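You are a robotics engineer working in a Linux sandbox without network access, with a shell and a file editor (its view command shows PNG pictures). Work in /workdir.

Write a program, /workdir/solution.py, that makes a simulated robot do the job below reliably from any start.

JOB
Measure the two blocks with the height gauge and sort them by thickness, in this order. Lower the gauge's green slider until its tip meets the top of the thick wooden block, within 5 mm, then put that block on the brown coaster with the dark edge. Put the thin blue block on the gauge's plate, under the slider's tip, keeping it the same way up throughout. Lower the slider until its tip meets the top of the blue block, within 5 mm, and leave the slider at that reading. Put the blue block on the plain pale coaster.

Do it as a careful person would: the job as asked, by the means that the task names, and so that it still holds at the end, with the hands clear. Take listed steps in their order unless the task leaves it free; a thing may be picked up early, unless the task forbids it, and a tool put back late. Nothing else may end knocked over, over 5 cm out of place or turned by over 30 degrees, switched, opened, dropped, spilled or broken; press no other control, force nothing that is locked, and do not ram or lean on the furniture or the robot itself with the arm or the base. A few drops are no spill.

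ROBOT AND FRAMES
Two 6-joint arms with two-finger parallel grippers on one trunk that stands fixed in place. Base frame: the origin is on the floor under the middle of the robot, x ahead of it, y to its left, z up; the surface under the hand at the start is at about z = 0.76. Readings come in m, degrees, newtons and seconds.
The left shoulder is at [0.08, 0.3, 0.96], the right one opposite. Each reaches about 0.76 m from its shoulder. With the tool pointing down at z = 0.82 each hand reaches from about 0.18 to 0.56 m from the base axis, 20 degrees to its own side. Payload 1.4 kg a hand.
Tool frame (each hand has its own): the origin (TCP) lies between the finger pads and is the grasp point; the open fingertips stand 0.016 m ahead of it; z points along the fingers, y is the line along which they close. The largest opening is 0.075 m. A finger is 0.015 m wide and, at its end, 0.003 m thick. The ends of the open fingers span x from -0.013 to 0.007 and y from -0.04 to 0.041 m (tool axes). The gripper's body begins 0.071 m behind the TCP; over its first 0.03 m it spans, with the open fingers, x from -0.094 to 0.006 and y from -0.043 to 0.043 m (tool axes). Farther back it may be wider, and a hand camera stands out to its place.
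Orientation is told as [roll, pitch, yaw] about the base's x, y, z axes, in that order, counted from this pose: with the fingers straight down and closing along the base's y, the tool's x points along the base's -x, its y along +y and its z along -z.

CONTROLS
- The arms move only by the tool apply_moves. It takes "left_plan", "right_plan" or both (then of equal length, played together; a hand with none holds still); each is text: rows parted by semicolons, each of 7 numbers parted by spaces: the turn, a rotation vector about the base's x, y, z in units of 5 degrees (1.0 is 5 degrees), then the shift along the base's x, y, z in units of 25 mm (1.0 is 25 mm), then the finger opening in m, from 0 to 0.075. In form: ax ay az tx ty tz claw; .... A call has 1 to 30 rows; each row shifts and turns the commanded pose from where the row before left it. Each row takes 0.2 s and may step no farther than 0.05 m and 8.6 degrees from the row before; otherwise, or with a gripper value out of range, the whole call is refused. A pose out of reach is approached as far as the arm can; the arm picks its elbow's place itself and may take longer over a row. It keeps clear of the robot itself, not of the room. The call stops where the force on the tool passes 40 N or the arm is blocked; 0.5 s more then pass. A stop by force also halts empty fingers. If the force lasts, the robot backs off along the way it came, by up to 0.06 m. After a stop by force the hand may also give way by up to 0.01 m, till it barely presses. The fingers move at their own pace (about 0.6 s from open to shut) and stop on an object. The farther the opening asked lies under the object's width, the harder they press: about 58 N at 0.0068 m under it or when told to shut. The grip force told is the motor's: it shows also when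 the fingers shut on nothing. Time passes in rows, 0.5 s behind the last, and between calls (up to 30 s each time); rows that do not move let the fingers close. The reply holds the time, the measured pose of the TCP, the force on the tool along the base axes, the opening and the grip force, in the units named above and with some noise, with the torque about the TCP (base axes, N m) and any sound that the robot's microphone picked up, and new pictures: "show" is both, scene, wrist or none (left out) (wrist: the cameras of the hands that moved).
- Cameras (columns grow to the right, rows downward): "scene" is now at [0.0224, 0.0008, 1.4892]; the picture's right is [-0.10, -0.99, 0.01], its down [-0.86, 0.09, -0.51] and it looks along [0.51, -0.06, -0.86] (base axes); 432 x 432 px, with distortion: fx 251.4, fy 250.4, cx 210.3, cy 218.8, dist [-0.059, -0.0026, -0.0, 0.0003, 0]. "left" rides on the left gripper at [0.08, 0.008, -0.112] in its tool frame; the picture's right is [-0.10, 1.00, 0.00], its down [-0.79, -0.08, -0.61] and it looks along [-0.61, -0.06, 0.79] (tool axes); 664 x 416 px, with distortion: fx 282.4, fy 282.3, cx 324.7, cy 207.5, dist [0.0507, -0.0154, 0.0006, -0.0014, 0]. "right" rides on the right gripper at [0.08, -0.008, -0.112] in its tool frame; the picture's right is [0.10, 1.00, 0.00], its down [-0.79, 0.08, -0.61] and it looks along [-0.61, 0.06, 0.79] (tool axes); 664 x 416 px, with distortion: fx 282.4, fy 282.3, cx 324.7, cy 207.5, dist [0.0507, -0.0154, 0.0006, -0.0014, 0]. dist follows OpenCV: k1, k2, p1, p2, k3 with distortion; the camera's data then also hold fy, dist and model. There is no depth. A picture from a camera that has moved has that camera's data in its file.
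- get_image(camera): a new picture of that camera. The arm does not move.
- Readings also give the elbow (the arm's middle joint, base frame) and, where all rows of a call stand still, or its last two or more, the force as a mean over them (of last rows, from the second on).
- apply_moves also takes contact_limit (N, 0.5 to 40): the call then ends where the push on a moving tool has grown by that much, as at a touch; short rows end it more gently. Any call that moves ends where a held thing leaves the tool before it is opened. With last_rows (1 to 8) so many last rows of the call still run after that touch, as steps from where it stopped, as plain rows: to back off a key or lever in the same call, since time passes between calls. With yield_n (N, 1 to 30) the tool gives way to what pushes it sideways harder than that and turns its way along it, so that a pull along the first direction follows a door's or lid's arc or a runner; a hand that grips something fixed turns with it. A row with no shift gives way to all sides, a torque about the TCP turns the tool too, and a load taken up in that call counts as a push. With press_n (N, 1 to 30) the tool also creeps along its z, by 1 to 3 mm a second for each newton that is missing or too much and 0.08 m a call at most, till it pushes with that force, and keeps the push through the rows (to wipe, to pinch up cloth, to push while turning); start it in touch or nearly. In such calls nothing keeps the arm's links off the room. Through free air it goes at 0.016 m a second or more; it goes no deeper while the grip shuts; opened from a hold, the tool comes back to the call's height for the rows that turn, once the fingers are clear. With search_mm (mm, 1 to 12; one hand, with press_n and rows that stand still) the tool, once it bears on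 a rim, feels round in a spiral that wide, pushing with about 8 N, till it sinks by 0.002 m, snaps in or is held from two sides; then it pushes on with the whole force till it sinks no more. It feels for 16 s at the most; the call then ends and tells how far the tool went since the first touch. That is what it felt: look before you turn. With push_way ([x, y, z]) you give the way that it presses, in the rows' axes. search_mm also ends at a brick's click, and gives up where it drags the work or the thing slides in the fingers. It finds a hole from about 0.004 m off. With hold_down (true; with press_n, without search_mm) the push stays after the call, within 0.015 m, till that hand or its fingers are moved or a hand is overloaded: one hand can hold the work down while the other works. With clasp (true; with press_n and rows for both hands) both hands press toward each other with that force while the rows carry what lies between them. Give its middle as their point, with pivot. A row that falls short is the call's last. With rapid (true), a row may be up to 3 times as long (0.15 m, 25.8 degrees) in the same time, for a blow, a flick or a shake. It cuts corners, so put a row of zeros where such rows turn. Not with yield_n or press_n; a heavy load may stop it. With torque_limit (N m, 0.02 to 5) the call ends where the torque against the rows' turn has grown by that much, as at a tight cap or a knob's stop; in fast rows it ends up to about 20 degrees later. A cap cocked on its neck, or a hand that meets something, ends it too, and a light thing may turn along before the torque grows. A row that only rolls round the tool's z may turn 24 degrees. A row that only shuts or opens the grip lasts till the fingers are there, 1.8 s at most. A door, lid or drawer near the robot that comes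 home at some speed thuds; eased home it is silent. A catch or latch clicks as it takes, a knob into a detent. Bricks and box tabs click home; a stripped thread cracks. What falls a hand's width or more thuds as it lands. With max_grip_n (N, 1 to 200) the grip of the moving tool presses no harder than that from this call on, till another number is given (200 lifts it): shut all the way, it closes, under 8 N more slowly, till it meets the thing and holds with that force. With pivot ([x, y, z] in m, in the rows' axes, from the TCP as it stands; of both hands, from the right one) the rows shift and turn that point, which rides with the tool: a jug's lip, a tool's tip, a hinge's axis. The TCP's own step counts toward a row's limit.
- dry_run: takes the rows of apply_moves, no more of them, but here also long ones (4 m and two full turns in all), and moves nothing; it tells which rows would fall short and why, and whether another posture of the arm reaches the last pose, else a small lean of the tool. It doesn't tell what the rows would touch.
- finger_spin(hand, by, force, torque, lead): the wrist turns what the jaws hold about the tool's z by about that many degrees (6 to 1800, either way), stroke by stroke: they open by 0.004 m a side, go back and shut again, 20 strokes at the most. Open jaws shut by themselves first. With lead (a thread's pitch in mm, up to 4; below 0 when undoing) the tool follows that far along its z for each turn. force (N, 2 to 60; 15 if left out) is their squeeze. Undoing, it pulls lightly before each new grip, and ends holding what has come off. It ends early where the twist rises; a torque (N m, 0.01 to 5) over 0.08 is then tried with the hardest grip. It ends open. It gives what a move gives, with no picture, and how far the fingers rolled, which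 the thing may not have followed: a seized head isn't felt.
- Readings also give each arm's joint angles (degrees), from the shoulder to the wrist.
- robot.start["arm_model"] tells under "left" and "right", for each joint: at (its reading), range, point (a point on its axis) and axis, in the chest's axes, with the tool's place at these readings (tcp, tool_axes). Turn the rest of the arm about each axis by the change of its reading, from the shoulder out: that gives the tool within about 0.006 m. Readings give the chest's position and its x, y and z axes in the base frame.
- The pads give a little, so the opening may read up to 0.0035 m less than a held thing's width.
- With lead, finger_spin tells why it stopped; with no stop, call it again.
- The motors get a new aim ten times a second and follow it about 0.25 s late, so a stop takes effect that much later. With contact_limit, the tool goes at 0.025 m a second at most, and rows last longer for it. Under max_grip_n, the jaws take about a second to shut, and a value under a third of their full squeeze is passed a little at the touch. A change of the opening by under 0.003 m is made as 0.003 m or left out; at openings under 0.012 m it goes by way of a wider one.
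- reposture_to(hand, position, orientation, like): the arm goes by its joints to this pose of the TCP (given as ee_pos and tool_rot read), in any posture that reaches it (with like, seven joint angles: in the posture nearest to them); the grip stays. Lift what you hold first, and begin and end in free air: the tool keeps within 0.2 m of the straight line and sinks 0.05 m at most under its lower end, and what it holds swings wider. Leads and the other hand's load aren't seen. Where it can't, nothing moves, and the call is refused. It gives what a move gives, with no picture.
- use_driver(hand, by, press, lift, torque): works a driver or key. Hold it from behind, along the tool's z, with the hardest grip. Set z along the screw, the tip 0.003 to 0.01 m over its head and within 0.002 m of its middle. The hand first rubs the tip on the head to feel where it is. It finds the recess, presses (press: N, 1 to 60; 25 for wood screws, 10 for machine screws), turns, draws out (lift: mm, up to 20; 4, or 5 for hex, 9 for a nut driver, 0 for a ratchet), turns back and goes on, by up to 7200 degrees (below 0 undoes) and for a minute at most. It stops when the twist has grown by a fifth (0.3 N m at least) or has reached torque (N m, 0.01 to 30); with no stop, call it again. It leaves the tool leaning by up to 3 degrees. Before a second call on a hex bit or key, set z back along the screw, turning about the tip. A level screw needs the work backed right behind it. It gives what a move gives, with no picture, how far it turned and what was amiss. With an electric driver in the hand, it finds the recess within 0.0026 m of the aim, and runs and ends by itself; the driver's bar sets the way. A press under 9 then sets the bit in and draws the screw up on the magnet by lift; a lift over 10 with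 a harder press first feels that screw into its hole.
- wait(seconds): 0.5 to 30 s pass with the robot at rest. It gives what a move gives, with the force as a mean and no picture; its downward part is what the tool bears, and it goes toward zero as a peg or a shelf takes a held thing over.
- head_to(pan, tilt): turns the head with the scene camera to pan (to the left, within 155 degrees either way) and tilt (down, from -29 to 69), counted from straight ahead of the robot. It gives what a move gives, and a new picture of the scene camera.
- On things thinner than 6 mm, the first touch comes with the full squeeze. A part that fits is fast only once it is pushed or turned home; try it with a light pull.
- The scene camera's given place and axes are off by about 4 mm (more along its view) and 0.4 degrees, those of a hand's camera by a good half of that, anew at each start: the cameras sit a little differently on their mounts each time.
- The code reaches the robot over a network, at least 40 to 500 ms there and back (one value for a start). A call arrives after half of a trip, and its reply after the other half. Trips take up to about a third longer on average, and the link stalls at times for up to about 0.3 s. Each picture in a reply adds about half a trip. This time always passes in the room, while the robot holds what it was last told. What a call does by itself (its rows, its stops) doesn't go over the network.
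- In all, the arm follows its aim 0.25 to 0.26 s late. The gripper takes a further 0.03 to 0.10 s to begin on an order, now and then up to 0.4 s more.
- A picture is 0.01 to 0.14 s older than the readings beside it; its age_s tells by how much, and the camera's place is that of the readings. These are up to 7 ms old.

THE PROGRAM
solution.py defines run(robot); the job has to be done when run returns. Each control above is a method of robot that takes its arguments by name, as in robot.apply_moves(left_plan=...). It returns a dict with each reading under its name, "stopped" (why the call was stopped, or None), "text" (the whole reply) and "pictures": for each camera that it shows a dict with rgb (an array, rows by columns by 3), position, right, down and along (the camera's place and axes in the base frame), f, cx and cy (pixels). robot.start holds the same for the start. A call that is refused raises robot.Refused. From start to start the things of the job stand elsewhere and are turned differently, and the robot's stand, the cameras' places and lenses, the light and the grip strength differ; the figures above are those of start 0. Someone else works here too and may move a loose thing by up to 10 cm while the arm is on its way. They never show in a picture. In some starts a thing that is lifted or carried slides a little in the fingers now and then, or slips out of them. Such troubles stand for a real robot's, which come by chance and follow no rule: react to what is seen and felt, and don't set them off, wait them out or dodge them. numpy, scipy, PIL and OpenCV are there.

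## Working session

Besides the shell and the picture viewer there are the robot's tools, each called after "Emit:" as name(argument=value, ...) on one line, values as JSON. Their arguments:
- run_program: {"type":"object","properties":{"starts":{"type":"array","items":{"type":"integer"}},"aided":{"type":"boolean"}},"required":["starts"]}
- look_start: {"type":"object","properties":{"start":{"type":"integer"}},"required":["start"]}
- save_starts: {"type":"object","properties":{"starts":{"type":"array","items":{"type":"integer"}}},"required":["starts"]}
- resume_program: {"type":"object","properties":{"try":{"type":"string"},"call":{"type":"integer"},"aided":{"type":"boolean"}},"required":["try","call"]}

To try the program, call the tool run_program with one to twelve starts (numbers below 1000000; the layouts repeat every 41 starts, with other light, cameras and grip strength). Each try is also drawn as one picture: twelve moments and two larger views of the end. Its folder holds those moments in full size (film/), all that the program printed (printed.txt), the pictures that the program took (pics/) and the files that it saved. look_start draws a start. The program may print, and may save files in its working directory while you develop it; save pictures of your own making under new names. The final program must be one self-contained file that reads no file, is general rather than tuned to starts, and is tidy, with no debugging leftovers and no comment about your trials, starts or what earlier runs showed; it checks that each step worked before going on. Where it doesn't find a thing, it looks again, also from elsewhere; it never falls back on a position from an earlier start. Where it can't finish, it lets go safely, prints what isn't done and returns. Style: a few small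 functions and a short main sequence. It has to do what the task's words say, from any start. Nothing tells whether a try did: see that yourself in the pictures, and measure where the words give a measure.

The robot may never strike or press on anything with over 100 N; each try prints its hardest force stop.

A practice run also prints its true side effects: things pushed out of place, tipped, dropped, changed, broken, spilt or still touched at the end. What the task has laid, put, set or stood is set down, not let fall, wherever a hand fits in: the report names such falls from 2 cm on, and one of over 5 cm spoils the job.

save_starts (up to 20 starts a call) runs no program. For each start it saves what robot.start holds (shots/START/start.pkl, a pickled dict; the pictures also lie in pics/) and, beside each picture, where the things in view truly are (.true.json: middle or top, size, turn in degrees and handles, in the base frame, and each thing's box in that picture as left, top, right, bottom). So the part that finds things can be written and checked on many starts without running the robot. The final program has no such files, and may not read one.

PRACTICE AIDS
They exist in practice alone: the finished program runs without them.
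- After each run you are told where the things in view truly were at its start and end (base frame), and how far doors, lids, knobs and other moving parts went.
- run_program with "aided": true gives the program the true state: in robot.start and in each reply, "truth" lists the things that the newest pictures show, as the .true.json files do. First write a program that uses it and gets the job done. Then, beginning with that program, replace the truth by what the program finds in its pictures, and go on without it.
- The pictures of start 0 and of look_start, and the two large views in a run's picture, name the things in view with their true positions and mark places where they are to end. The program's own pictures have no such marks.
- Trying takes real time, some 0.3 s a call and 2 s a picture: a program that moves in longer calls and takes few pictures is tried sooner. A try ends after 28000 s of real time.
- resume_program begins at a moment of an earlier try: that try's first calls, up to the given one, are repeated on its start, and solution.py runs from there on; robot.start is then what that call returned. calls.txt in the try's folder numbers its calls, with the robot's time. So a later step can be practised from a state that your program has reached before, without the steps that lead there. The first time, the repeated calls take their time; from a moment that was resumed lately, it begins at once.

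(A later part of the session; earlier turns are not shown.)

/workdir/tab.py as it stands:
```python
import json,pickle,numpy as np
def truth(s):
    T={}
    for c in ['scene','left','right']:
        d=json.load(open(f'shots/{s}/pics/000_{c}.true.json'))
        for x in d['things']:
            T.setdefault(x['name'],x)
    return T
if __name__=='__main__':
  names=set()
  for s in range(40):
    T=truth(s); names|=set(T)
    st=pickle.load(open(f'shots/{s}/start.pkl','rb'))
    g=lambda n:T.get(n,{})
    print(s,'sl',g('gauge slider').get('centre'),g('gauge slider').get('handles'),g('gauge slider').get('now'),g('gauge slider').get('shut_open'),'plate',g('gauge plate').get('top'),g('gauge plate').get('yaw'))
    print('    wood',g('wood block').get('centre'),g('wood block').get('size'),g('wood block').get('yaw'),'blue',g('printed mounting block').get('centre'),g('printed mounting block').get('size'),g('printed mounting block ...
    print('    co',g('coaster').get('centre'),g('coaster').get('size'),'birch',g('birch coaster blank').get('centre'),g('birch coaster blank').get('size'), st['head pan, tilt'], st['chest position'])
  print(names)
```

```bash
cd /workdir; cat dev/e3.py; cat dev/view.py dev/cam.py; cat shots/0/pics/*scene*.true.json | head -c 3500
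```

```text
def run(robot):
    b=Bot(robot); h='right'
    def sl(r): return [x['now'] for x in r['truth'] if x['name']=='gauge slider']
    def rel(d,n=1,claw=None,tag='',**kw):
        if claw is not None: b.claw[h]=claw
        p0,_=b.pose(h); t0=b.last['t']
        row='0 0 0 %.4f %.4f %.4f %.4f'%(*(np.array(d)/n/.025),b.claw[h])
        r=b.note(tag,robot.apply_moves(right_plan=';'.join([row]*n),**kw)); p,R=b.pose(h)
        print(tag,np.array(d)*1000,'moved',(p-p0)*1000,'at',p,r['right_tool_rot'],'F',r['right_contact_force'],'w',r['right_gripper_width'],r['right_grip_force'],r['stopped'],'dt %.1f'%(r['t']-t0),sl(r))
        return r
    def settle(p,tag):
        for k in range(3): rel(p-b.pose(h)[0],2,tag=tag+' settle')
        print('   err',(b.pose(h)[0]-p)*1000)
    try:
        G=np.array([.5515,.014,0]); U=np.array([.7071,-.7071,0]); V=np.array([.7071,.7071,0]); Z=np.array([0,0,1.])
        eps=np.array([-.0004,-.0027,-.0073]); D=Rot.from_rotvec([0,2.3,-2.6],degrees=True).as_matrix()
        g=lambda u,v,z:G+u*U+v*V+z*Z-eps
        R=D.T@tilted(45,60)
        b.move(h,g(0.06,-.10,.96),R,claw=.045,tag='pre',show='wrist')
        settle(g(0.06,-.10,.96),'pre')
        rel(g(.06,-.045,.933)-b.pose(h)[0],6,tag='in'); settle(g(.06,-.045,.933),'in')
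        rel([0,0,0],1,tag='look',show='wrist')
        r=rel([0,0,0],3,claw=0,tag='grip',show='wrist'); print(r['text'])
        for k in range(7): rel([0,0,-.004],2,tag='down')
        rel([0,0,0],3,tag='still',show='wrist')
        for k in range(8): rel([0,0,.004],2,tag='up')
        r=rel([0,0,-.04],8,tag='down contact',contact_limit=12,show='wrist'); print(r['text'])
        rel([0,0,0],3,tag='still')
        rel([0,0,0],3,claw=.045,tag='open',show='wrist')
        rel([0,0,0],3,claw=0,tag='shut')
        r=rel([0,0,.03],6,tag='up contact',contact_limit=12,show='wrist')
        rel([0,0,0],3,claw=.045,tag='open',show='wrist')
        rel(g(0.06,-.10,.96)-b.pose(h)[0],6,tag='out',show='wrist')
        # wood
        rel(g(-.04,-.11,.90)-b.pose(h)[0],8,claw=.075,tag='prewood'); settle(g(-.04,-.09,.868),'prewood'); rel([0,0,0],1,tag='look',show='wrist')
        rel(g(-.04,-.022,.868)-b.pose(h)[0],7,tag='in'); settle(g(-.04,-.022,.868),'in'); rel([0,0,0],1,tag='look',show='wrist')
        r=rel([0,0,0],3,claw=0,tag='grip',show='wrist')
        r=rel([0,0,.006],2,tag='lift',show='wrist'); print([x for x in r['truth'] if 'wood' in x['name']])
        r=rel(-.1*V,10,tag='out',show='both'); print([x for x in r['truth'] if 'wood' in x['name']])
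        r=rel(g(.06,-.212,.874)-b.pose(h)[0],14,tag='over',show='both'); print([x for x in r['truth'] if 'wood' in x['name']])
        r=rel([0,0,-.05],10,tag='set',contact_limit=5,show='both'); print([x for x in r['truth'] if 'wood' in x['name']])
        rel([0,0,0],3,claw=.075,tag='open',show='wrist')
        rel(-.05*V+.04*Z,6,tag='out',show='both')
        b.cmd[h]=b.pose(h); b.move(h,[.2,-.5,1.02],tilted(-55,30),tag='park',show='both')
        b.move('left',[.2,.5,1.02],tilted(55,30),tag='park',show='both')
    finally: save()
import pickle,sys,numpy as np
from PIL import Image,ImageDraw
def sheet(items,out,cols=2):
    w=max(i.shape[1] for _,i in items); h=max(i.shape[0] for _,i in items)
    W=Image.new('RGB',(w*cols,h*((len(items)+cols-1)//cols))); d=ImageDraw.Draw(W)
    for k,(t,i) in enumerate(items):
        W.paste(Image.fromarray(i),(w*(k%cols),h*(k//cols))); d.text((w*(k%cols)+3,h*(k//cols)+3),t,fill=(255,255,0))
    W.save(out)
def pics(run,cam=None):
    L=pickle.load(open(f'/workdir/runs/{run}/log.pkl','rb'))
    out=[];last={}
    for k,(t,r) in enumerate(L):
        last={**last,**r}
        out+=[(k,t,c,p,last) for c,p in r.get('pictures',{}).items() if cam is None or c in cam]
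    return out
import numpy as np, cv2
from scipy.spatial.transform import Rotation as Rot
np.set_printoptions(precision=4,suppress=True,linewidth=160)
R0=np.diag([-1.,1,-1])
def rot_of(rpy): return Rot.from_euler('xyz',rpy,degrees=True).as_matrix()@R0
def K(p): return np.array([[p['f'],0,p['cx']],[0,p['fy'],p['cy']],[0,0,1.]])
def axes(p): return np.array([p['right'],p['down'],p['along']])
def proj(p,X):
    X=np.asarray(X,float); c=(X.reshape(-1,3)-p['position'])@axes(p).T
    return cv2.projectPoints(c,np.zeros(3),np.zeros(3),K(p),np.array(p['dist'],float))[0].reshape(X.shape[:-1]+(2,))
def ray(p,uv):
    uv=np.asarray(uv,float); n=cv2.undistortPoints(uv.reshape(-1,1,2),K(p),np.array(p['dist'],float)).reshape(-1,2)
    d=np.c_[n,np.ones(len(n))]@axes(p); return (d/np.linalg.norm(d,axis=1)[:,None]).reshape(uv.shape[:-1]+(3,))
def tri(os,ds):
    A=sum(np.eye(3)-np.outer(d,d) for d in ds); b=sum((np.eye(3)-np.outer(d,d))@o for o,d in zip(os,ds)); return np.linalg.solve(A,b)
def box_edges(lo,hi):
    c=np.array([[x,y,z] for x in (lo[0],hi[0]) for y in (lo[1],hi[1]) for z in (lo[2],hi[2])])
    return [(c[i],c[j]) for i in range(8) for j in range(i+1,8) if bin(i^j).count('1')==1]
def draw(im,p,edges,T=lambda x:x,col=(0,255,255),s=1):
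    for a,b in edges:
        X=T(np.linspace(a,b,12))
        if ((X-p['position'])@p['along']).min()<.02: continue
        uv=(proj(p,X)+.5)*s-.5
        cv2.polylines(im,[np.clip(np.round(uv*16),-1e5,1e5).astype('int32')],False,col,1,cv2.LINE_AA,4)
{"time_s": 0.0, "things": [{"name": "gauge slider", "centre": [0.544, 0.014, 0.926], "handles": [[0.53, -0.021, 0.929]], "moves": "slides", "axis": [0.0, 0.0, -1.0], "now": 0.0015, "shut_open": [0.0, 0.109], "box": [162, 150, 204, 189]}, {"name": "wood block", "centre": [0.488, 0.078, 0.842], "size": [0.1, 0.045, 0.095], "yaw": -135.0, "tilt": 0, "foot_top_z": [0.795, 0.89], "box": [150, 178, 187, 219]}, {"name": "coaster", "centre": [0.436, -0.112, 0.765], "size": [0.1, 0.098, 0.01], "yaw": 8.0, "tilt": 0, "foot_top_z": [0.76, 0.77], "box": [215, 207, 245, 234]}, {"name": "printed mounting block", "centre": [0.349, 0.001, 0.768], "size": [0.042, 0.042, 0.016], "yaw": 127.0, "tilt": 0, "foot_top_z": [0.76, 0.776], "box": [189, 237, 207, 256]}, {"name": "gauge plate", "top": [0.491, 0.074, 0.795], "size": [0.06, 0.06], "yaw": -135.0}, {"name": "birch coaster blank", "centre": [0.199, -0.168, 0.764], "size": [0.09, 0.088, 0.008], "yaw": 124.0, "tilt": 0, "foot_top_z": [0.76, 0.768], "box": [245, 274, 277, 295]}, {"name": "dubbing pick", "centre": [0.293, -0.406, 0.764], "size": [0.121, 0.008, 0.009], "yaw": -140.0, "tilt": 0, "foot_top_z": [0.76, 0.769]}, {"name": "whip finisher", "centre": [0.403, -0.308, 0.764], "size": [0.126, 0.022, 0.009], "yaw": -131.0, "tilt": 0, "foot_top_z": [0.76, 0.769], "box": [271, 214, 301, 231]}, {"name": "fly reel", "centre": [0.246, -0.501, 0.783], "size": [0.09, 0.096, 0.046], "yaw": -135.0, "tilt": 0, "foot_top_z": [0.76, 0.806]}, {"name": "resin head fly", "centre": [0.419, -0.392, 0.775],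 "size": [0.063, 0.017, 0.006], "yaw": -135.0, "tilt": 0, "foot_top_z": [0.772, 0.778], "box": [304, 209, 323, 221]}, {"name": "cork pad", "centre": [0.431, -0.403, 0.766], "size": [0.11, 0.07, 0.012], "yaw": -135.0, "tilt": 0, "foot_top_z": [0.76, 0.772], "box": [295, 198, 331, 227]}, {"name": "resin head fly", "centre": [0.438, -0.412, 0.775], "size": [0.063, 0.017, 0.006], "yaw": -135.0, "tilt": 0, "foot_top_z": [0.772, 0.778], "box": [307, 202, 327, 215]}, {"name": "gauge clear button", "centre": [0.402, 0.093, 0.778], "handles": [[0.4, 0.095, 0.778]], "moves": "slides", "axis": [0.71, -0.71, 0.0], "now": -0.0, "shut_open": [0.0, 0.003]}, {"name": "bead head hook", "centre": [0.493, -0.189, 0.762], "size": [0.051, 0.006, 0.016], "yaw": 135.0, "tilt": 92, "foot_top_z": [0.757, 0.767]}, {"name": "line winder cradle", "centre": [0.389, -0.559, 0.794], "moves": "turns", "axis": [0.0, 0.0, 1.0], "pivot": [0.389, -0.559, 0.79], "now": 0.0, "shut_open": [0.0, 360.0], "box": [351, 202, 382, 230]}, {"name": "ultraviolet torch switch", "centre": [0.539, -0.302, 0.792], "handles": [[0.537, -0.303, 0.799]], "moves": "turns", "axis": [-0.5, 0.87, 0.0], "pivot": [0.541, -0.301, 0.786], "now": -18.0, "shut_open": [-18.0, 18.0]}]}
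```

View /workdir/m0.png

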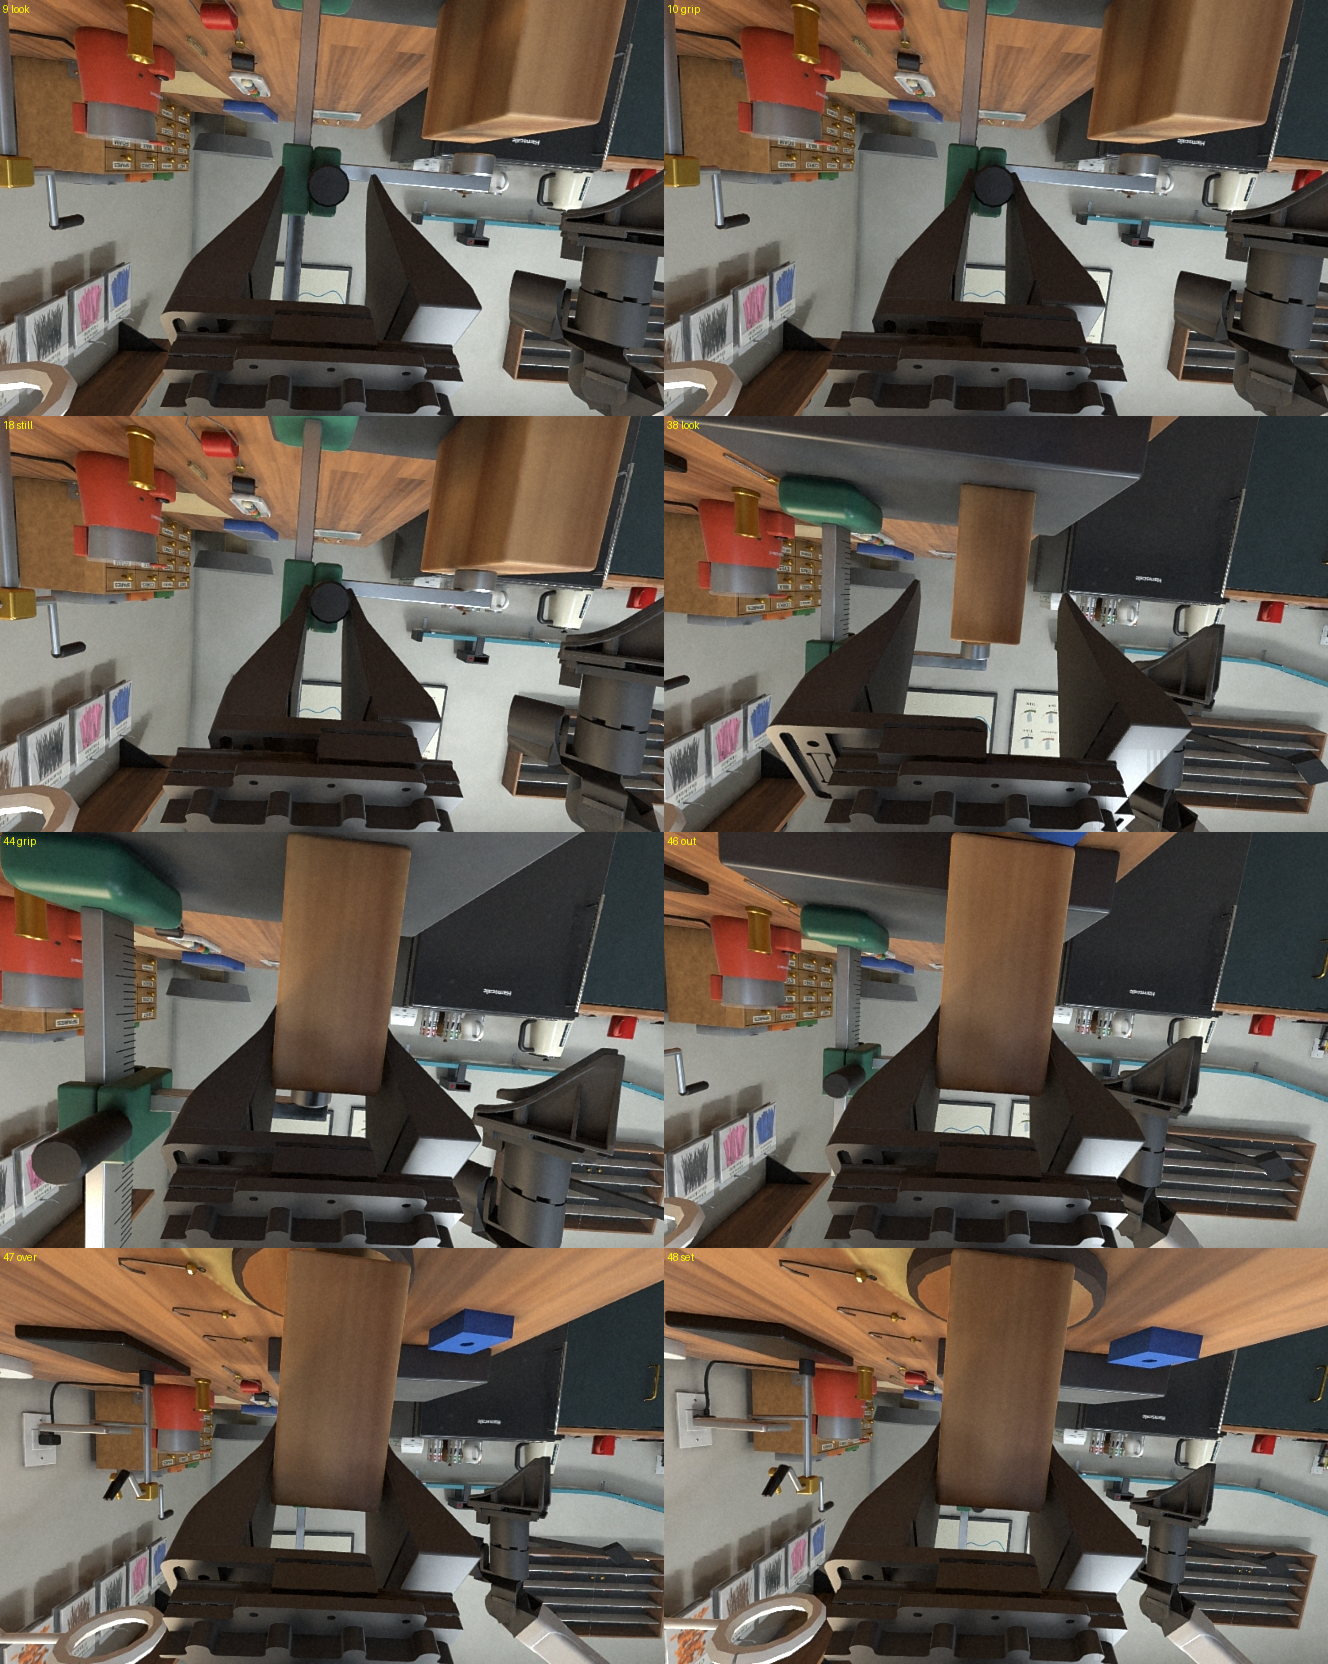

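View /workdir/m2.png

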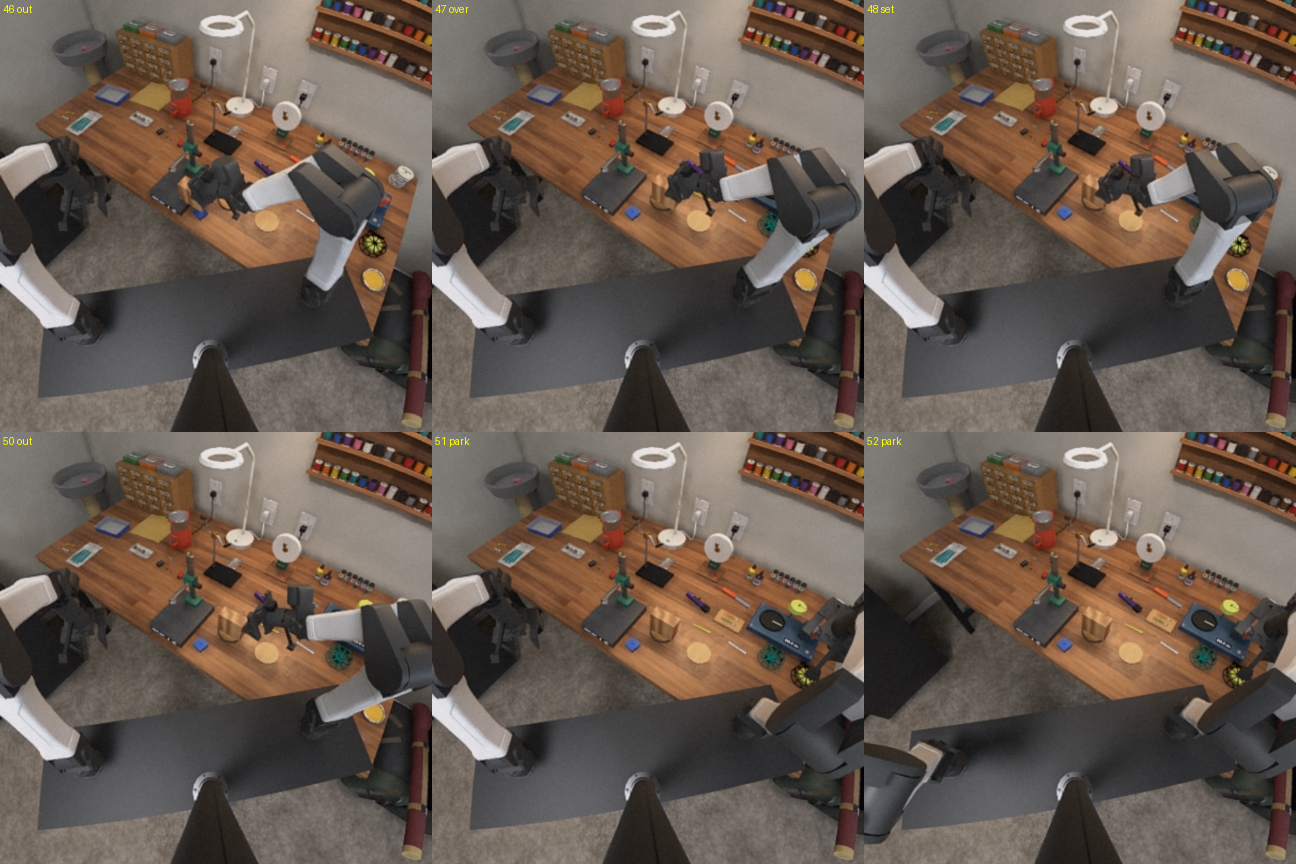

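```bash
cd /workdir; cat k0.py; cat runs/006_start6/printed.txt | cut -c1-260; ls runs/006_start6; python - <<'E'
import pickle
s=pickle.load(open('shots/0/start.pkl','rb'))
print(s.keys()); print(s['arm_model']); print(s['text'])
E
```

```text
import pickle,numpy as np
np.set_printoptions(precision=4,suppress=True,linewidth=160)
for s in (1,8):
    st=pickle.load(open(f'shots/{s}/start.pkl','rb'))
    for h in ('left','right'):
        m=st['arm_model'][h]
        print(s,h)
        for k,v in m.items(): print('  ',k,v)
    print(st['text'])
    for c,p in st['pictures'].items(): print(c,{a:(b if a!='rgb' else b.shape) for a,b in p.items()})
pre right cmd [ 0.5236 -0.0964  0.9673] err [ 0.084 -1.464  4.5  ] [ 0.2 -0.5 -0.7] F [1.6, 0.0, 1.1] w 0.0451 0.1 None t 2.9
pre settle [-0.084  1.464 -4.5  ] moved [ 0.7  1.4 -3.9] at [ 0.5244 -0.0965  0.9679] [-3.8, -61.8, 50.4] F [-2.8, -1.7, 2.3] w 0.0451 0.1 None dt 1.5 [0.0015]
pre settle [-0.784  0.064 -0.6  ] moved [-1.  -0.2 -1.5] at [ 0.5234 -0.0967  0.9664] [-3.6, -61.7, 50.3] F [0.5, -0.2, 0.9] w 0.0451 0.2 None dt 1.3 [0.0015]
pre settle [0.216 0.264 0.9  ] moved [0.  0.2 0. ] at [ 0.5234 -0.0965  0.9664] [-3.6, -61.7, 50.3] F [-1.1, -1.7, 1.8] w 0.0451 0.1 None dt 1.3 [0.0015]
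   err [-0.216 -0.064 -0.9  ]
in [ 39.1065  38.9545 -26.1   ] moved [ 36.2  39.2 -28.8] at [ 0.5596 -0.0573  0.9376] [-3.5, -61.3, 50.8] F [-5.4, -3.1, -1.0] w 0.0451 0.0 None dt 2.0 [0.0015]
in settle [ 2.9065 -0.2455  2.7   ] moved [3.7 0.2 4.3] at [ 0.5633 -0.0571  0.9419] [-4.2, -61.8, 51.4] F [-4.1, -1.1, -2.0] w 0.0451 0.2 None dt 1.3 [0.0015]
in settle [-0.7935 -0.4455 -1.6   ] moved [ 0.1 -0.2 -0.1] at [ 0.5634 -0.0573  0.9418] [-4.2, -61.8, 51.4] F [-2.8, -1.8, 0.4] w 0.0451 0.0 None dt 1.3 [0.0015]
in settle [-0.8935 -0.2455 -1.5   ] moved [ 0.  -0.1 -0.1] at [ 0.5634 -0.0574  0.9417] [-4.2, -61.8, 51.3] F [-1.7, -0.8, 1.5] w 0.0451 0.1 None dt 1.2 [0.0015]
   err [0.8935 0.1455 1.4   ]
look [0 0 0] moved [ 0.   0.  -0.1] at [ 0.5634 -0.0574  0.9416] [-4.2, -61.8, 51.3] F [-1.1, -0.1, -0.4] w 0.0451 0.0 None dt 1.1 [0.0015]
grip [0 0 0] moved [ 0.4 -0.2  0. ] at [ 0.5638 -0.0576  0.9416] [-4.4, -61.8, 51.4] F [0.1, -0.8, 1.2] w 0.0191 55.9 None dt 1.9 [0.0014]
t: 15.8
left_ee_pos: [0.3962, 0.303, 0.8902]
left_tool_rot: [0.4, 0.2, 0.0]
left_contact_force: [-0.1, -0.1, 0.9]
left_mean force: [0.03, -0.26, 0.07]
left_wrist_torque: [-0.01, 0.01, 0.03]
left_gripper_width: 0.075
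left_grip_force: 0.0
left_joint angles: [-0.3, 26.5, 0.0, 92.5, 61.3, 90.4, -0.3]
left_elbow: [0.1981, 0.301, 1.196]
right_ee_pos: [0.5638, -0.0576, 0.9416]
right_tool_rot: [-4.4, -61.8, 51.4]
right_contact_force: [0.1, -0.8, 1.2]
right_mean force: [-0.61, -0.38, 1.24]
right_wrist_torque: [-0.07, 0.04, 0.01]
right_gripper_width: 0.0191
right_grip_force: 55.9
right_joint angles: [20.2, 28.4, 0.0, 97.6, -5.2, 67.0, -15.5]
right_elbow: [0.1969, -0.25, 1.1921]
right joints allow a turn about the tool's z of: [130.0, -100.0]
chest position: [-0.0001, 0.0001, 0.9601]
chest axes: [[1.0, 0.0, 0.0], [0.0, 1.0, 0.0], [0.0, 0.0, 1.0]]
head pan, tilt: [-9.6, 62.0]
down [ 0.  0. -4.] moved [ 0.3 -0.5 -0.1] at [ 0.5641 -0.0581  0.9415] [-4.4, -61.8, 51.4] F [0.8, -0.1, 2.0] w 0.0191 56.3 None dt 1.4 [0.0015]
down [ 0.  0. -4.] moved [ 0.   0.3 -3.1] at [ 0.5641 -0.0578  0.9384] [-4.4, -61.8, 51.4] F [-2.1, -0.9, 2.5] w 0.0191 56.1 None dt 1.3 [0.0042]
down [ 0.  0. -4.] moved [-0.3  0.4 -3.3] at [ 0.5638 -0.0574  0.9351] [-4.5, -61.9, 51.5] F [-1.6, -0.8, 2.3] w 0.0191 56.1 None dt 1.3 [0.0077]
down [ 0.  0. -4.] moved [ 0.2 -0.2 -4.8] at [ 0.564  -0.0576  0.9303] [-4.4, -61.8, 51.4] F [-1.6, -0.9, 2.8] w 0.0191 55.9 None dt 1.3 [0.0123]
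down [ 0.  0. -4.] moved [-0.1 -0.2 -2.8] at [ 0.5639 -0.0578  0.9275] [-4.5, -61.9, 51.5] F [-1.1, -0.7, 3.8] w 0.0191 56.2 None dt 1.2 [0.015]
down [ 0.  0. -4.] moved [ 0.   0.4 -0.2] at [ 0.5639 -0.0574  0.9273] [-4.6, -62.1, 51.6] F [-1.5, -1.6, 6.8] w 0.0191 56.2 None dt 1.3 [0.015]
down [ 0.  0. -4.] moved [ 0.   0.2 -0.4] at [ 0.5639 -0.0572  0.9269] [-4.5, -62.2, 51.6] F [-5.2, -2.3, 8.9] w 0.0191 56.0 None dt 1.3 [0.015]
still [0 0 0] moved [0. 0. 0.] at [ 0.5639 -0.0572  0.9269] [-4.5, -62.2, 51.6] F [-3.1, -1.9, 7.1] w 0.0191 56.0 None dt 1.5 [0.015]
up [0. 0. 4.] moved [-0.2  0.2  0.4] at [ 0.5637 -0.057   0.9273] [-4.5, -62.2, 51.7] F [-2.7, -1.2, 6.4] w 0.0191 56.1 None dt 1.4 [0.015]
up [0. 0. 4.] moved [ 0.1 -0.4  0.2] at [ 0.5638 -0.0574  0.9275] [-4.5, -62.2, 51.6] F [-4.9, -3.0, 3.7] w 0.0191 56.0 None dt 1.3 [0.015]
up [0. 0. 4.] moved [-0.2  0.5  0.3] at [ 0.5636 -0.0569  0.9278] [-4.5, -62.2, 51.7] F [-6.0, -2.7, 1.6] w 0.0191 55.9 None dt 1.3 [0.015]
up [0. 0. 4.] moved [-0.1 -0.2  0.4] at [ 0.5635 -0.0571  0.9282] [-4.5, -62.2, 51.6] F [-4.7, -0.8, 0.2] w 0.0191 56.2 None dt 1.2 [0.015]
up [0. 0. 4.] moved [-0.1  0.1  0.2] at [ 0.5634 -0.057   0.9284] [-4.3, -62.1, 51.5] F [-4.1, -1.7, -0.4] w 0.0191 56.1 None dt 1.3 [0.015]
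up [0. 0. 4.] moved [ 0.3 -0.5  0.8] at [ 0.5637 -0.0575  0.9292] [-4.1, -61.8, 51.3] F [-2.5, -1.7, -0.1] w 0.0191 55.6 None dt 1.3 [0.0145]
up [0. 0. 4.] moved [0.1 0.5 1.4] at [ 0.5638 -0.057   0.9306] [-3.6, -61.5, 50.9] F [-4.0, -1.7, -1.0] w 0.0191 56.2 None dt 1.3 [0.0131]
up [0. 0. 4.] moved [-0.1 -0.3  0.7] at [ 0.5637 -0.0573  0.9313] [-3.6, -61.4, 50.8] F [-1.1, -0.1, -1.2] w 0.0191 56.2 None dt 1.2 [0.0128]
down contact [  0.   0. -40.] moved [-0.4  0.3 -3. ] at [ 0.5633 -0.057   0.9283] [-3.1, -62.6, 50.7] F [0.0, -0.2, 0.2] w 0.0191 56.1 stopped in row 8 (right hand): the force on the tool changed by as much as was asked; the commanded pose now lies on the row'
t: 39.3
left_ee_pos: [0.3962, 0.3029, 0.8902]
left_tool_rot: [0.4, 0.2, -0.1]
left_contact_force: [-0.1, -0.8, -0.4]
left_wrist_torque: [0.0, 0.03, -0.01]
left_gripper_width: 0.075
left_grip_force: 0.0
left_joint angles: [-0.3, 26.5, 0.0, 92.5, 61.3, 90.4, -0.3]
left_elbow: [0.1981, 0.301, 1.196]
right_ee_pos: [0.5633, -0.057, 0.9283]
right_tool_rot: [-3.1, -62.6, 50.7]
right_contact_force: [0.0, -0.2, 0.2]
right_wrist_torque: [-0.02, 0.41, 0.31]
right_gripper_width: 0.0191
right_grip_force: 56.1
right_joint angles: [19.9, 29.6, 0.0, 99.6, -9.1, 66.0, -14.9]
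right_elbow: [0.2019, -0.2491, 1.189]
right joints allow a turn about the tool's z of: [130.0, -100.0]
chest position: [0.0, 0.0001, 0.9601]
chest axes: [[1.0, 0.0, -0.0001], [0.0, 1.0, 0.0], [0.0001, 0.0, 1.0]]
head pan, tilt: [-9.6, 62.0]
stopped in row 8 (right hand): the force on the tool changed by as much as was asked; the commanded pose now lies on the row's line, as far along as the tool got
still [0 0 0] moved [0.  0.1 0.2] at [ 0.5633 -0.0569  0.9285] [-3.3, -62.4, 50.8] F [-2.3, -1.4, -0.1] w 0.0191 55.8 None dt 1.7 [0.0149]
open [0 0 0] moved [ 0.3 -0.4 -0.1] at [ 0.5636 -0.0573  0.9284] [-3.3, -62.3, 50.6] F [-3.4, -2.2, -0.9] w 0.0451 0.0 None dt 1.7 [0.0149]
shut [0 0 0] moved [-0.8 -0.3 -1.1] at [ 0.5628 -0.0576  0.9273] [-2.9, -62.0, 50.3] F [-3.9, -1.5, -0.1] w 0.0191 55.7 None dt 2.0 [0.0149]
up contact [ 0.  0. 30.] moved [0.1 0.2 9.5] at [ 0.5629 -0.0574  0.9368] [-1.8, -60.5, 49.3] F [0.3, 0.3, -5.6] w 0.0191 56.2 None dt 2.1 [0.0068]
open [0 0 0] moved [-1.1 -0.2  7.3] at [ 0.5618 -0.0576  0.9441] [-1.8, -60.6, 49.4] F [0.0, 0.1, -2.8] w 0.0451 0.1 None dt 1.9 [0.0065]
out [-38.184 -38.836  23.2  ] moved [-33.2 -35.6  34.3] at [ 0.5286 -0.0932  0.9784] [-3.4, -61.5, 50.4] F [5.3, 3.3, -0.5] w 0.0451 0.0 None dt 2.2 [0.0065]
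prewood [-82.765  60.403 -71.1  ] moved [-83.7  56.2 -71.6] at [ 0.4449 -0.037   0.9068] [-3.5, -61.3, 50.5] F [2.1, -0.1, 0.1] w 0.075 0.1 None dt 2.7 [0.0065]
prewood settle [ 15.077  18.345 -31.5  ] moved [ 11.6  15.6 -30.3] at [ 0.4565 -0.0214  0.8765] [-3.3, -61.1, 50.3] F [-2.5, -2.6, 3.0] w 0.075 0.2 None dt 1.3 [0.0065]
prewood settle [ 3.477  2.745 -1.2  ] moved [ 3.1  4.8 -2.3] at [ 0.4596 -0.0166  0.8742] [-3.3, -61.1, 50.4] F [-3.0, -3.1, 0.9] w 0.075 0.0 None dt 1.2 [0.0065]
prewood settle [ 0.377 -2.055  1.1  ] moved [ 0.4 -0.4  0.4] at [ 0.46   -0.017   0.8746] [-3.3, -61.1, 50.4] F [-1.5, -1.3, 0.2] w 0.075 0.2 None dt 1.3 [0.0065]
   err [ 0.023  1.655 -0.7  ]
look [0 0 0] moved [0.  0.1 0. ] at [ 0.46   -0.0169  0.8746] [-3.3, -61.2, 50.4] F [-1.4, -0.8, -0.5] w 0.075 0.1 None dt 1.1 [0.0065]
in [48.0598 46.3278  0.7   ] moved [51.1 45.2  7.1] at [0.5111 0.0283 0.8817] [-4.2, -62.2, 51.2] F [-4.4, -3.2, 1.7] w 0.075 0.0 None dt 2.4 [0.0065]
in settle [-3.0402  1.1278 -6.4   ] moved [-1.9  2.6 -3.1] at [0.5092 0.0309 0.8786] [-4.1, -62.1, 51.1] F [0.1, -0.8, 1.6] w 0.075 0.0 None dt 1.3 [0.0065]
in settle [-1.1402 -1.4722 -3.3   ] moved [-1.9 -1.3 -4.4] at [0.5073 0.0296 0.8742] [-4.0, -61.9, 51.0] F [0.3, -0.5, 2.9] w 0.075 0.1 None dt 1.3 [0.0065]
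in settle [ 0.7598 -0.1722  1.1   ] moved [ 0.  -0.1 -0.2] at [0.5073 0.0295 0.874 ] [-3.9, -61.9, 51.0] F [-0.7, -1.1, 1.3] w 0.075 0.1 None dt 1.3 [0.0065]
   err [-0.7598  0.0722 -1.3   ]
look [0 0 0] moved [ 0.   0.  -0.1] at [0.5073 0.0295 0.8739] [-3.9, -61.9, 51.0] F [-0.5, -0.3, 1.4] w 0.075 0.0 None dt 1.0 [0.0065]
grip [0 0 0] moved [ 0.1 -0.2  0. ] at [0.5074 0.0293 0.8739] [-3.7, -61.9, 50.8] F [-0.5, -0.7, 2.8] w 0.0446 55.5 None dt 1.9 [0.0066]
lift [0. 0. 6.] moved [-0.1  0.3  0.5] at [0.5073 0.0296 0.8744] [-3.7, -61.9, 50.9] F [-1.5, -0.6, -0.9] w 0.0446 56.1 None dt 1.4 [0.0066]
[{'name': 'wood block', 'centre': [0.524, 0.042, 0.843], 'size': [0.1, 0.045, 0.095], 'yaw': -135.0, 'tilt': 0, 'foot_top_z': [0.795, 0.89]}]
out [-70.71 -70.71  -0.  ] moved [-68.4 -66.8  -0.7] at [ 0.4389 -0.0372  0.8737] [-4.1, -61.9, 51.1] F [4.5, 4.1, -1.7] w 0.0446 56.0 None dt 3.1 [0.0067]
[{'name': 'wood block', 'centre': [0.455, -0.023, 0.842], 'size': [0.1, 0.045, 0.095], 'yaw': -135.0, 'tilt': 0, 'foot_top_z': [0.795, 0.89]}]
over [   5.5208 -138.4312    7.6   ] moved [  -5.8 -146.    -9.3] at [ 0.4331 -0.1832  0.8644] [0.5, -58.4, 46.2] F [3.2, 1.3, -6.5] w 0.0446 56.0 None dt 4.1 [0.0067]
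[{'name': 'wood block', 'centre': [0.446, -0.168, 0.832], 'size': [0.1, 0.045, 0.095], 'yaw': -136.0, 'tilt': 5, 'foot_top_z': [0.781, 0.884]}]
set [  0.   0. -50.] moved [ 11.4   2.8 -16.7] at [ 0.4445 -0.1804  0.8477] [-4.6, -61.7, 51.3] F [1.0, -0.1, 0.4] w 0.0446 56.2 stopped in row 9 (right hand): the force on the tool changed by as much as was asked; the commanded pose now lies on the row's line
[{'name': 'wood block', 'centre': [0.46, -0.164, 0.818], 'size': [0.1, 0.045, 0.095], 'yaw': -135.0, 'tilt': 1, 'foot_top_z': [0.77, 0.865]}]
open [0 0 0] moved [-0.2  0.5  0. ] at [ 0.4443 -0.1799  0.8477] [-4.6, -61.7, 51.4] F [1.2, 1.2, -2.2] w 0.0747 0.0 None dt 2.1 [0.0067]
out [-35.355 -35.355  40.   ] moved [-35.7 -35.5  39. ] at [ 0.4086 -0.2154  0.8867] [-4.1, -61.5, 50.7] F [3.0, 0.9, -1.4] w 0.0747 0.2 None dt 2.2 [0.0067]
park right cmd [ 0.2  -0.5   1.02] err [-2.5  1.9 -1.9] [ 0.1 -0.6  0.8] F [-0.2, 2.7, -2.4] w 0.0747 0.1 None t 88.1
park left cmd [0.2  0.5  1.02] err [ 2.   0.7 -4.8] [-0.4  0.4  0.2] F [1.6, -2.1, -2.5] w 0.075 0.0 None t 91.5
calls.txt
film
film.png
log.pkl
pics
printed.txt
solution.py
dict_keys(['stopped', 'text', 't', 'left_ee_pos', 'left_tool_rot', 'left_contact_force', 'left_wrist_torque', 'left_gripper_width', 'left_grip_force', 'left_joint angles', 'left_elbow', 'right_ee_pos', 'right_tool_rot', 'right_contact_force', 'right_wrist_torque', 'right_gripper_width', 'right_grip_force', 'right_joint angles', 'right_elbow', 'chest position', 'chest axes', 'head pan, tilt', 'pictures', 'arm_model'])
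{'left': {'at': [0.31, -51.81, 0.0, 164.59, 28.5, 90.8, -15.33], 'range': [[-148.0, 173.0], [-88.0, 118.0], [0.0, 0.0], [2.0, 175.0], [-88.0, 88.0], [2.0, 178.0], [-118.0, 118.0]], 'point': [[0.0595, 0.2954, -0.0392], [0.0795, 0.295, 0.0017], [0.0795, 0.295, 0.0017], [-0.1281, 0.2952, 0.1648], [0.1211, 0.2941, 0.1254], [0.1982, 0.2939, 0.0924], [0.1895, 0.2947, 0.0402]], 'axis': [[0.0006, 0.0056, -1.0], [0.0054, 1.0, 0.0056], [0.0, 0.0, 0.0], [0.0054, 1.0, 0.0056], [0.0054, 1.0, 0.0056], [0.7799, -0.0078, 0.6259], [-0.626, -0.0149, 0.7797]], 'slides': [False, False, False, False, False, False, False], 'tcp': [0.2384, 0.3086, -0.0883], 'tool_axes': [[-0.753, 0.2719, -0.5993], [0.2031, 0.9622, 0.1814], [0.626, 0.0149, -0.7797]]}, 'right': {'at': [0.32, -51.62, 0.0, 164.11, 28.23, 90.46, -15.74], 'range': [[-148.0, 173.0], [-88.0, 118.0], [0.0, 0.0], [2.0, 175.0], [-88.0, 88.0], [2.0, 178.0], [-118.0, 118.0]], 'point': [[0.0595, -0.3046, -0.0426], [0.0795, -0.3047, -0.0017], [0.0795, -0.3047, -0.0017], [-0.1275, -0.3068, 0.1621], [0.1218, -0.3052, 0.124], [0.1993, -0.3046, 0.0918], [0.1911, -0.3046, 0.0395]], 'axis': [[-0.0006, -0.0056, 1.0], [-0.0057, 1.0, 0.0056], [0.0, 0.0, 0.0], [-0.0057, 1.0, 0.0056], [-0.0057, 1.0, 0.0056], [-0.7737, -0.0008, -0.6336], [0.6336, -0.0001, -0.7737]], 'slides': [False, False, False, False, False, False, False], 'tcp': [0.2413, -0.3166, -0.0887], 'tool_axes': [[-0.7445, -0.272, -0.6097], [-0.2104, 0.9623, -0.1725], [0.6336, -0.0001, -0.7737]]}}
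t: 0.0
left_ee_pos: [0.2387, 0.313, 0.8696]
left_tool_rot: [12.7, -36.9, -19.6]
left_contact_force: [-1.3, 0.0, 0.5]
left_wrist_torque: [0.03, 0.05, 0.01]
left_gripper_width: 0.075
left_grip_force: 0.0
left_joint angles: [0.3, -51.8, 0.0, 164.6, 28.5, 90.8, -15.3]
left_elbow: [-0.127, 0.3011, 1.123]
right_ee_pos: [0.2418, -0.3125, 0.8729]
right_tool_rot: [-12.9, -37.4, 20.3]
right_contact_force: [-2.5, 0.9, -0.5]
right_wrist_torque: [0.01, -0.22, 0.04]
right_gripper_width: 0.075
right_grip_force: 0.1
right_joint angles: [0.3, -51.6, 0.0, 164.1, 28.2, 90.5, -15.7]
right_elbow: [-0.1272, -0.3012, 1.1241]
chest position: [0.0004, 0.0049, 0.9601]
chest axes: [[1.0, 0.0, -0.0006], [0.0, 1.0, -0.0056], [0.0006, 0.0056, 1.0]]
head pan, tilt: [-5.9, 59.4]
```

```bash
cd /workdir; cat > dev/lay.py <<'E'
import sys; sys.path.insert(0,'/workdir')
import os; os.chdir('/workdir')
from tab import *
def layout(s):
    if s==40:
        L=layout(6); L['blue']=(0.361,-0.084,20); L['brown']=(0.41,-0.211); L['pale']=(0.25,-0.281); return L
    T=truth(s); w=T['wood block']; a=np.radians(w['yaw']+90); U=np.array([np.cos(a),np.sin(a)])
    g=np.array(w['centre'][:2])+.04*U
    b=T['printed mounting block']
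    return dict(gauge=(g[0],g[1],w['yaw']+90),wood=(*w['centre'][:2],w['yaw']+90),blue=(*b['centre'][:2],b['yaw']),brown=tuple(T['coaster']['centre'][:2]),pale=tuple(T['birch coaster blank']['centre'][:2]) if 'birch coaster blank' in T else None)
if __name__=='__main__':
    for s in range(41):
        L=layout(s); g=np.array(L['gauge'][:2]); a=np.radians(L['gauge'][2]); M=np.array([[np.cos(a),np.sin(a)],[-np.sin(a),np.cos(a)]])
        f=lambda p:'(%6.3f %6.3f)'%tuple(M@(np.array(p[:2])-g)) if p else 'none'
        r=lambda p:'%.2f/%.2f'%(np.hypot(p[0]-.06,p[1]+.3),np.hypot(p[0]-.06,p[1]-.3)) if p else ''
        print('%2d g (%.3f %6.3f %4d) %s | blue %s %4d %s | brown %s %s | pale %s %s'%(s,*L['gauge'],r(L['wood']),f(L['blue']),(L['blue'][2]-L['gauge'][2]+45)%90-45,r(L['blue']),f(L['brown']),r(L['brown']),f(L['pale']),r(L['pale'])))
E
python dev/lay.py
```

```text
 0 g (0.516  0.050  -45) 0.57/0.48 | blue (-0.084 -0.153)   -8 0.42/0.42 | brown ( 0.058 -0.171) 0.42/0.56 | pale (-0.070 -0.378) 0.19/0.49
 1 g (0.622  0.014  -45) 0.63/0.59 | blue (-0.102 -0.151)  -20 0.47/0.50 | brown ( 0.060 -0.190) 0.49/0.66 | pale (-0.065 -0.293) 0.34/0.54
 2 g (0.622  0.014  -45) 0.63/0.59 | blue (-0.102 -0.182)   -4 0.44/0.50 | brown ( 0.012 -0.215) 0.45/0.61 | pale (-0.021 -0.360) 0.30/0.60
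 3 g (0.622  0.014  -45) 0.63/0.59 | blue (-0.104 -0.173)   -7 0.45/0.50 | brown ( 0.030 -0.170) 0.49/0.63 | pale (-0.074 -0.327) 0.31/0.54
 4 g (0.516 -0.021  -45) 0.53/0.52 | blue (-0.077 -0.183)   44 0.34/0.48 | brown ( 0.050 -0.161) 0.40/0.60 | pale ( 0.006 -0.383) 0.19/0.63
 5 g (0.551 -0.056  -45) 0.54/0.57 | blue (-0.087 -0.124)   30 0.41/0.51 | brown ( 0.065 -0.168) 0.43/0.67 | pale ( 0.069 -0.365) 0.29/0.72
 6 g (0.551  0.014  -45) 0.58/0.53 | blue (-0.057 -0.132)  -11 0.44/0.49 | brown ( 0.060 -0.190) 0.42/0.61 | pale ( 0.060 -0.350) 0.29/0.64
 7 g (0.551  0.014  -45) 0.58/0.53 | blue (-0.106 -0.143)   -9 0.43/0.44 | brown ( 0.073 -0.247) 0.38/0.63 | pale (-0.084 -0.385) 0.19/0.52
 8 g (0.430  0.400    0) 0.77/0.34 | blue (-0.066 -0.127)   -1 0.65/0.31 | brown ( 0.051 -0.156) 0.69/0.42 | pale ( 0.063 -0.347) 0.56/0.50
 9 g (0.693  0.014  -45) 0.69/0.66 | blue (-0.047 -0.273)  -18 0.44/0.60 | brown ( 0.012 -0.158) 0.56/0.67 | pale (-0.084 -0.419) 0.29/0.59
10 g (0.551  0.014  -45) 0.58/0.53 | blue (-0.102 -0.182)   35 0.39/0.45 | brown ( 0.017 -0.144) 0.45/0.57 | pale ( 0.053 -0.319) 0.31/0.63
11 g (0.622  0.014  -45) 0.63/0.59 | blue (-0.070 -0.135)   34 0.50/0.53 | brown ( 0.081 -0.251) 0.45/0.68 | pale (-0.049 -0.371) 0.28/0.58
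12 g (0.587 -0.021  -45) 0.59/0.58 | blue (-0.077 -0.220)  -41 0.36/0.53 | brown ( 0.046 -0.196) 0.43/0.65 | pale (-0.043 -0.342) 0.26/0.59
13 g (0.551 -0.056  -45) 0.54/0.57 | blue (-0.058 -0.150)   -7 0.39/0.54 | brown ( 0.069 -0.150) 0.44/0.67 | pale (-0.077 -0.310) 0.23/0.56
14 g (0.580  0.200    0) 0.69/0.49 | blue (-0.086 -0.191)   12 0.53/0.52 | brown ( 0.071 -0.283) 0.63/0.70 | pale (-0.076 -0.394) 0.46/0.66
15 g (0.551  0.014  -45) 0.58/0.53 | blue (-0.059 -0.124)   42 0.45/0.49 | brown ( 0.088 -0.282) 0.36/0.65 | pale (-0.073 -0.233) 0.34/0.48
16 g (0.551  0.014  -45) 0.58/0.53 | blue (-0.044 -0.141)   22 0.44/0.51 | brown ( 0.054 -0.176) 0.43/0.60 | pale (-0.056 -0.385) 0.20/0.55
17 g (0.693  0.014  -45) 0.69/0.66 | blue (-0.097 -0.141)    7 0.54/0.56 | brown ( 0.075 -0.266) 0.50/0.73 | pale (-0.024 -0.416) 0.32/0.65
18 g (0.693  0.014  -45) 0.69/0.66 | blue (-0.082 -0.139)  -10 0.55/0.58 | brown ( 0.082 -0.296) 0.48/0.73 | pale (-0.067 -0.267) 0.43/0.58
19 g (0.622  0.014  -45) 0.63/0.59 | blue (-0.073 -0.146)    3 0.48/0.53 | brown ( 0.042 -0.165) 0.50/0.64 | pale (-0.019 -0.350) 0.31/0.60
20 g (0.530  0.250    0) 0.70/0.43 | blue (-0.101 -0.139)   40 0.55/0.41 | brown ( 0.073 -0.272) 0.61/0.63 | pale ( 0.015 -0.406) 0.51/0.67
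21 g (0.622  0.014  -45) 0.63/0.59 | blue (-0.106 -0.154)    5 0.47/0.50 | brown ( 0.072 -0.297) 0.41/0.68 | pale (-0.071 -0.348) 0.29/0.55
22 g (0.587  0.050  -45) 0.63/0.55 | blue (-0.051 -0.178)   -5 0.45/0.50 | brown ( 0.079 -0.315) 0.37/0.64 | pale (-0.078 -0.305) 0.32/0.48
23 g (0.551  0.014  -45) 0.58/0.53 | blue (-0.105 -0.221)  -31 0.35/0.45 | brown ( 0.080 -0.267) 0.37/0.64 | pale (-0.059 -0.392) 0.19/0.55
24 g (0.551  0.014  -45) 0.58/0.53 | blue (-0.091 -0.163)  -13 0.41/0.46 | brown ( 0.060 -0.190) 0.42/0.61 | pale (-0.059 -0.264) 0.31/0.50
25 g (0.551 -0.056  -45) 0.54/0.57 | blue (-0.055 -0.213)    3 0.33/0.56 | brown ( 0.048 -0.197) 0.39/0.66 | pale (-0.043 -0.387) 0.19/0.63
26 g (0.587 -0.021  -45) 0.59/0.58 | blue (-0.072 -0.176)  -20 0.41/0.53 | brown ( 0.086 -0.277) 0.39/0.70 | pale (-0.063 -0.322) 0.27/0.56
27 g (0.622  0.014  -45) 0.63/0.59 | blue (-0.065 -0.204)  -25 0.43/0.53 | brown ( 0.055 -0.280) 0.41/0.66 | pale (-0.092 -0.404) 0.23/0.55
28 g (0.587 -0.021  -45) 0.59/0.58 | blue (-0.089 -0.150)   28 0.43/0.51 | brown ( 0.041 -0.153) 0.47/0.64 | pale ( 0.028 -0.284) 0.35/0.64
29 g (0.587 -0.021  -45) 0.59/0.58 | blue (-0.102 -0.209)   -3 0.37/0.50 | brown ( 0.056 -0.144) 0.48/0.66 | pale (-0.077 -0.371) 0.22/0.57
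30 g (0.587  0.050  -45) 0.63/0.55 | blue (-0.032 -0.206)   13 0.42/0.52 | brown ( 0.074 -0.264) 0.41/0.63 | pale (-0.092 -0.352) 0.27/0.48
31 g (0.551  0.014  -45) 0.58/0.53 | blue (-0.052 -0.145)   26 0.43/0.50 | brown (-0.027 -0.270) 0.31/0.54 | pale (-0.035 -0.422) 0.17/0.58
32 g (0.587 -0.021  -45) 0.59/0.58 | blue (-0.091 -0.195)  -15 0.38/0.51 | brown ( 0.089 -0.262) 0.41/0.70 | pale (-0.017 -0.416) 0.22/0.64
33 g (0.587 -0.021  -45) 0.59/0.58 | blue (-0.033 -0.273)    7 0.33/0.58 | brown ( 0.029 -0.161) 0.46/0.63 | pale ( 0.021 -0.382) 0.27/0.66
34 g (0.693  0.014  -45) 0.69/0.66 | blue (-0.032 -0.235)   41 0.48/0.62 | brown ( 0.067 -0.252) 0.51/0.72 | pale (-0.041 -0.409) 0.32/0.63
35 g (0.580  0.200    0) 0.69/0.49 | blue (-0.079 -0.191)  -22 0.54/0.53 | brown ( 0.046 -0.203) 0.64/0.64 | pale (-0.004 -0.409) 0.52/0.72
36 g (0.551  0.014  -45) 0.58/0.53 | blue (-0.083 -0.124)  -35 0.45/0.47 | brown ( 0.077 -0.306) 0.33/0.65 | pale (-0.083 -0.378) 0.20/0.52
37 g (0.551  0.014  -45) 0.58/0.53 | blue (-0.108 -0.180)  -40 0.39/0.44 | brown ( 0.053 -0.175) 0.43/0.60 | pale ( 0.072 -0.334) 0.31/0.65
38 g (0.516 -0.021  -45) 0.53/0.52 | blue (-0.058 -0.136)    8 0.39/0.49 | brown ( 0.064 -0.202) 0.37/0.62 | pale ( 0.032 -0.321) 0.25/0.62
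39 g (0.551  0.014  -45) 0.58/0.53 | blue (-0.095 -0.158)   32 0.41/0.45 | brown ( 0.029 -0.168) 0.43/0.58 | pale ( 0.067 -0.319) 0.32/0.64
40 g (0.551  0.014  -45) 0.58/0.53 | blue (-0.065 -0.204)  -25 0.37/0.49 | brown ( 0.059 -0.259) 0.36/0.62 | pale (-0.005 -0.421) 0.19/0.61
```

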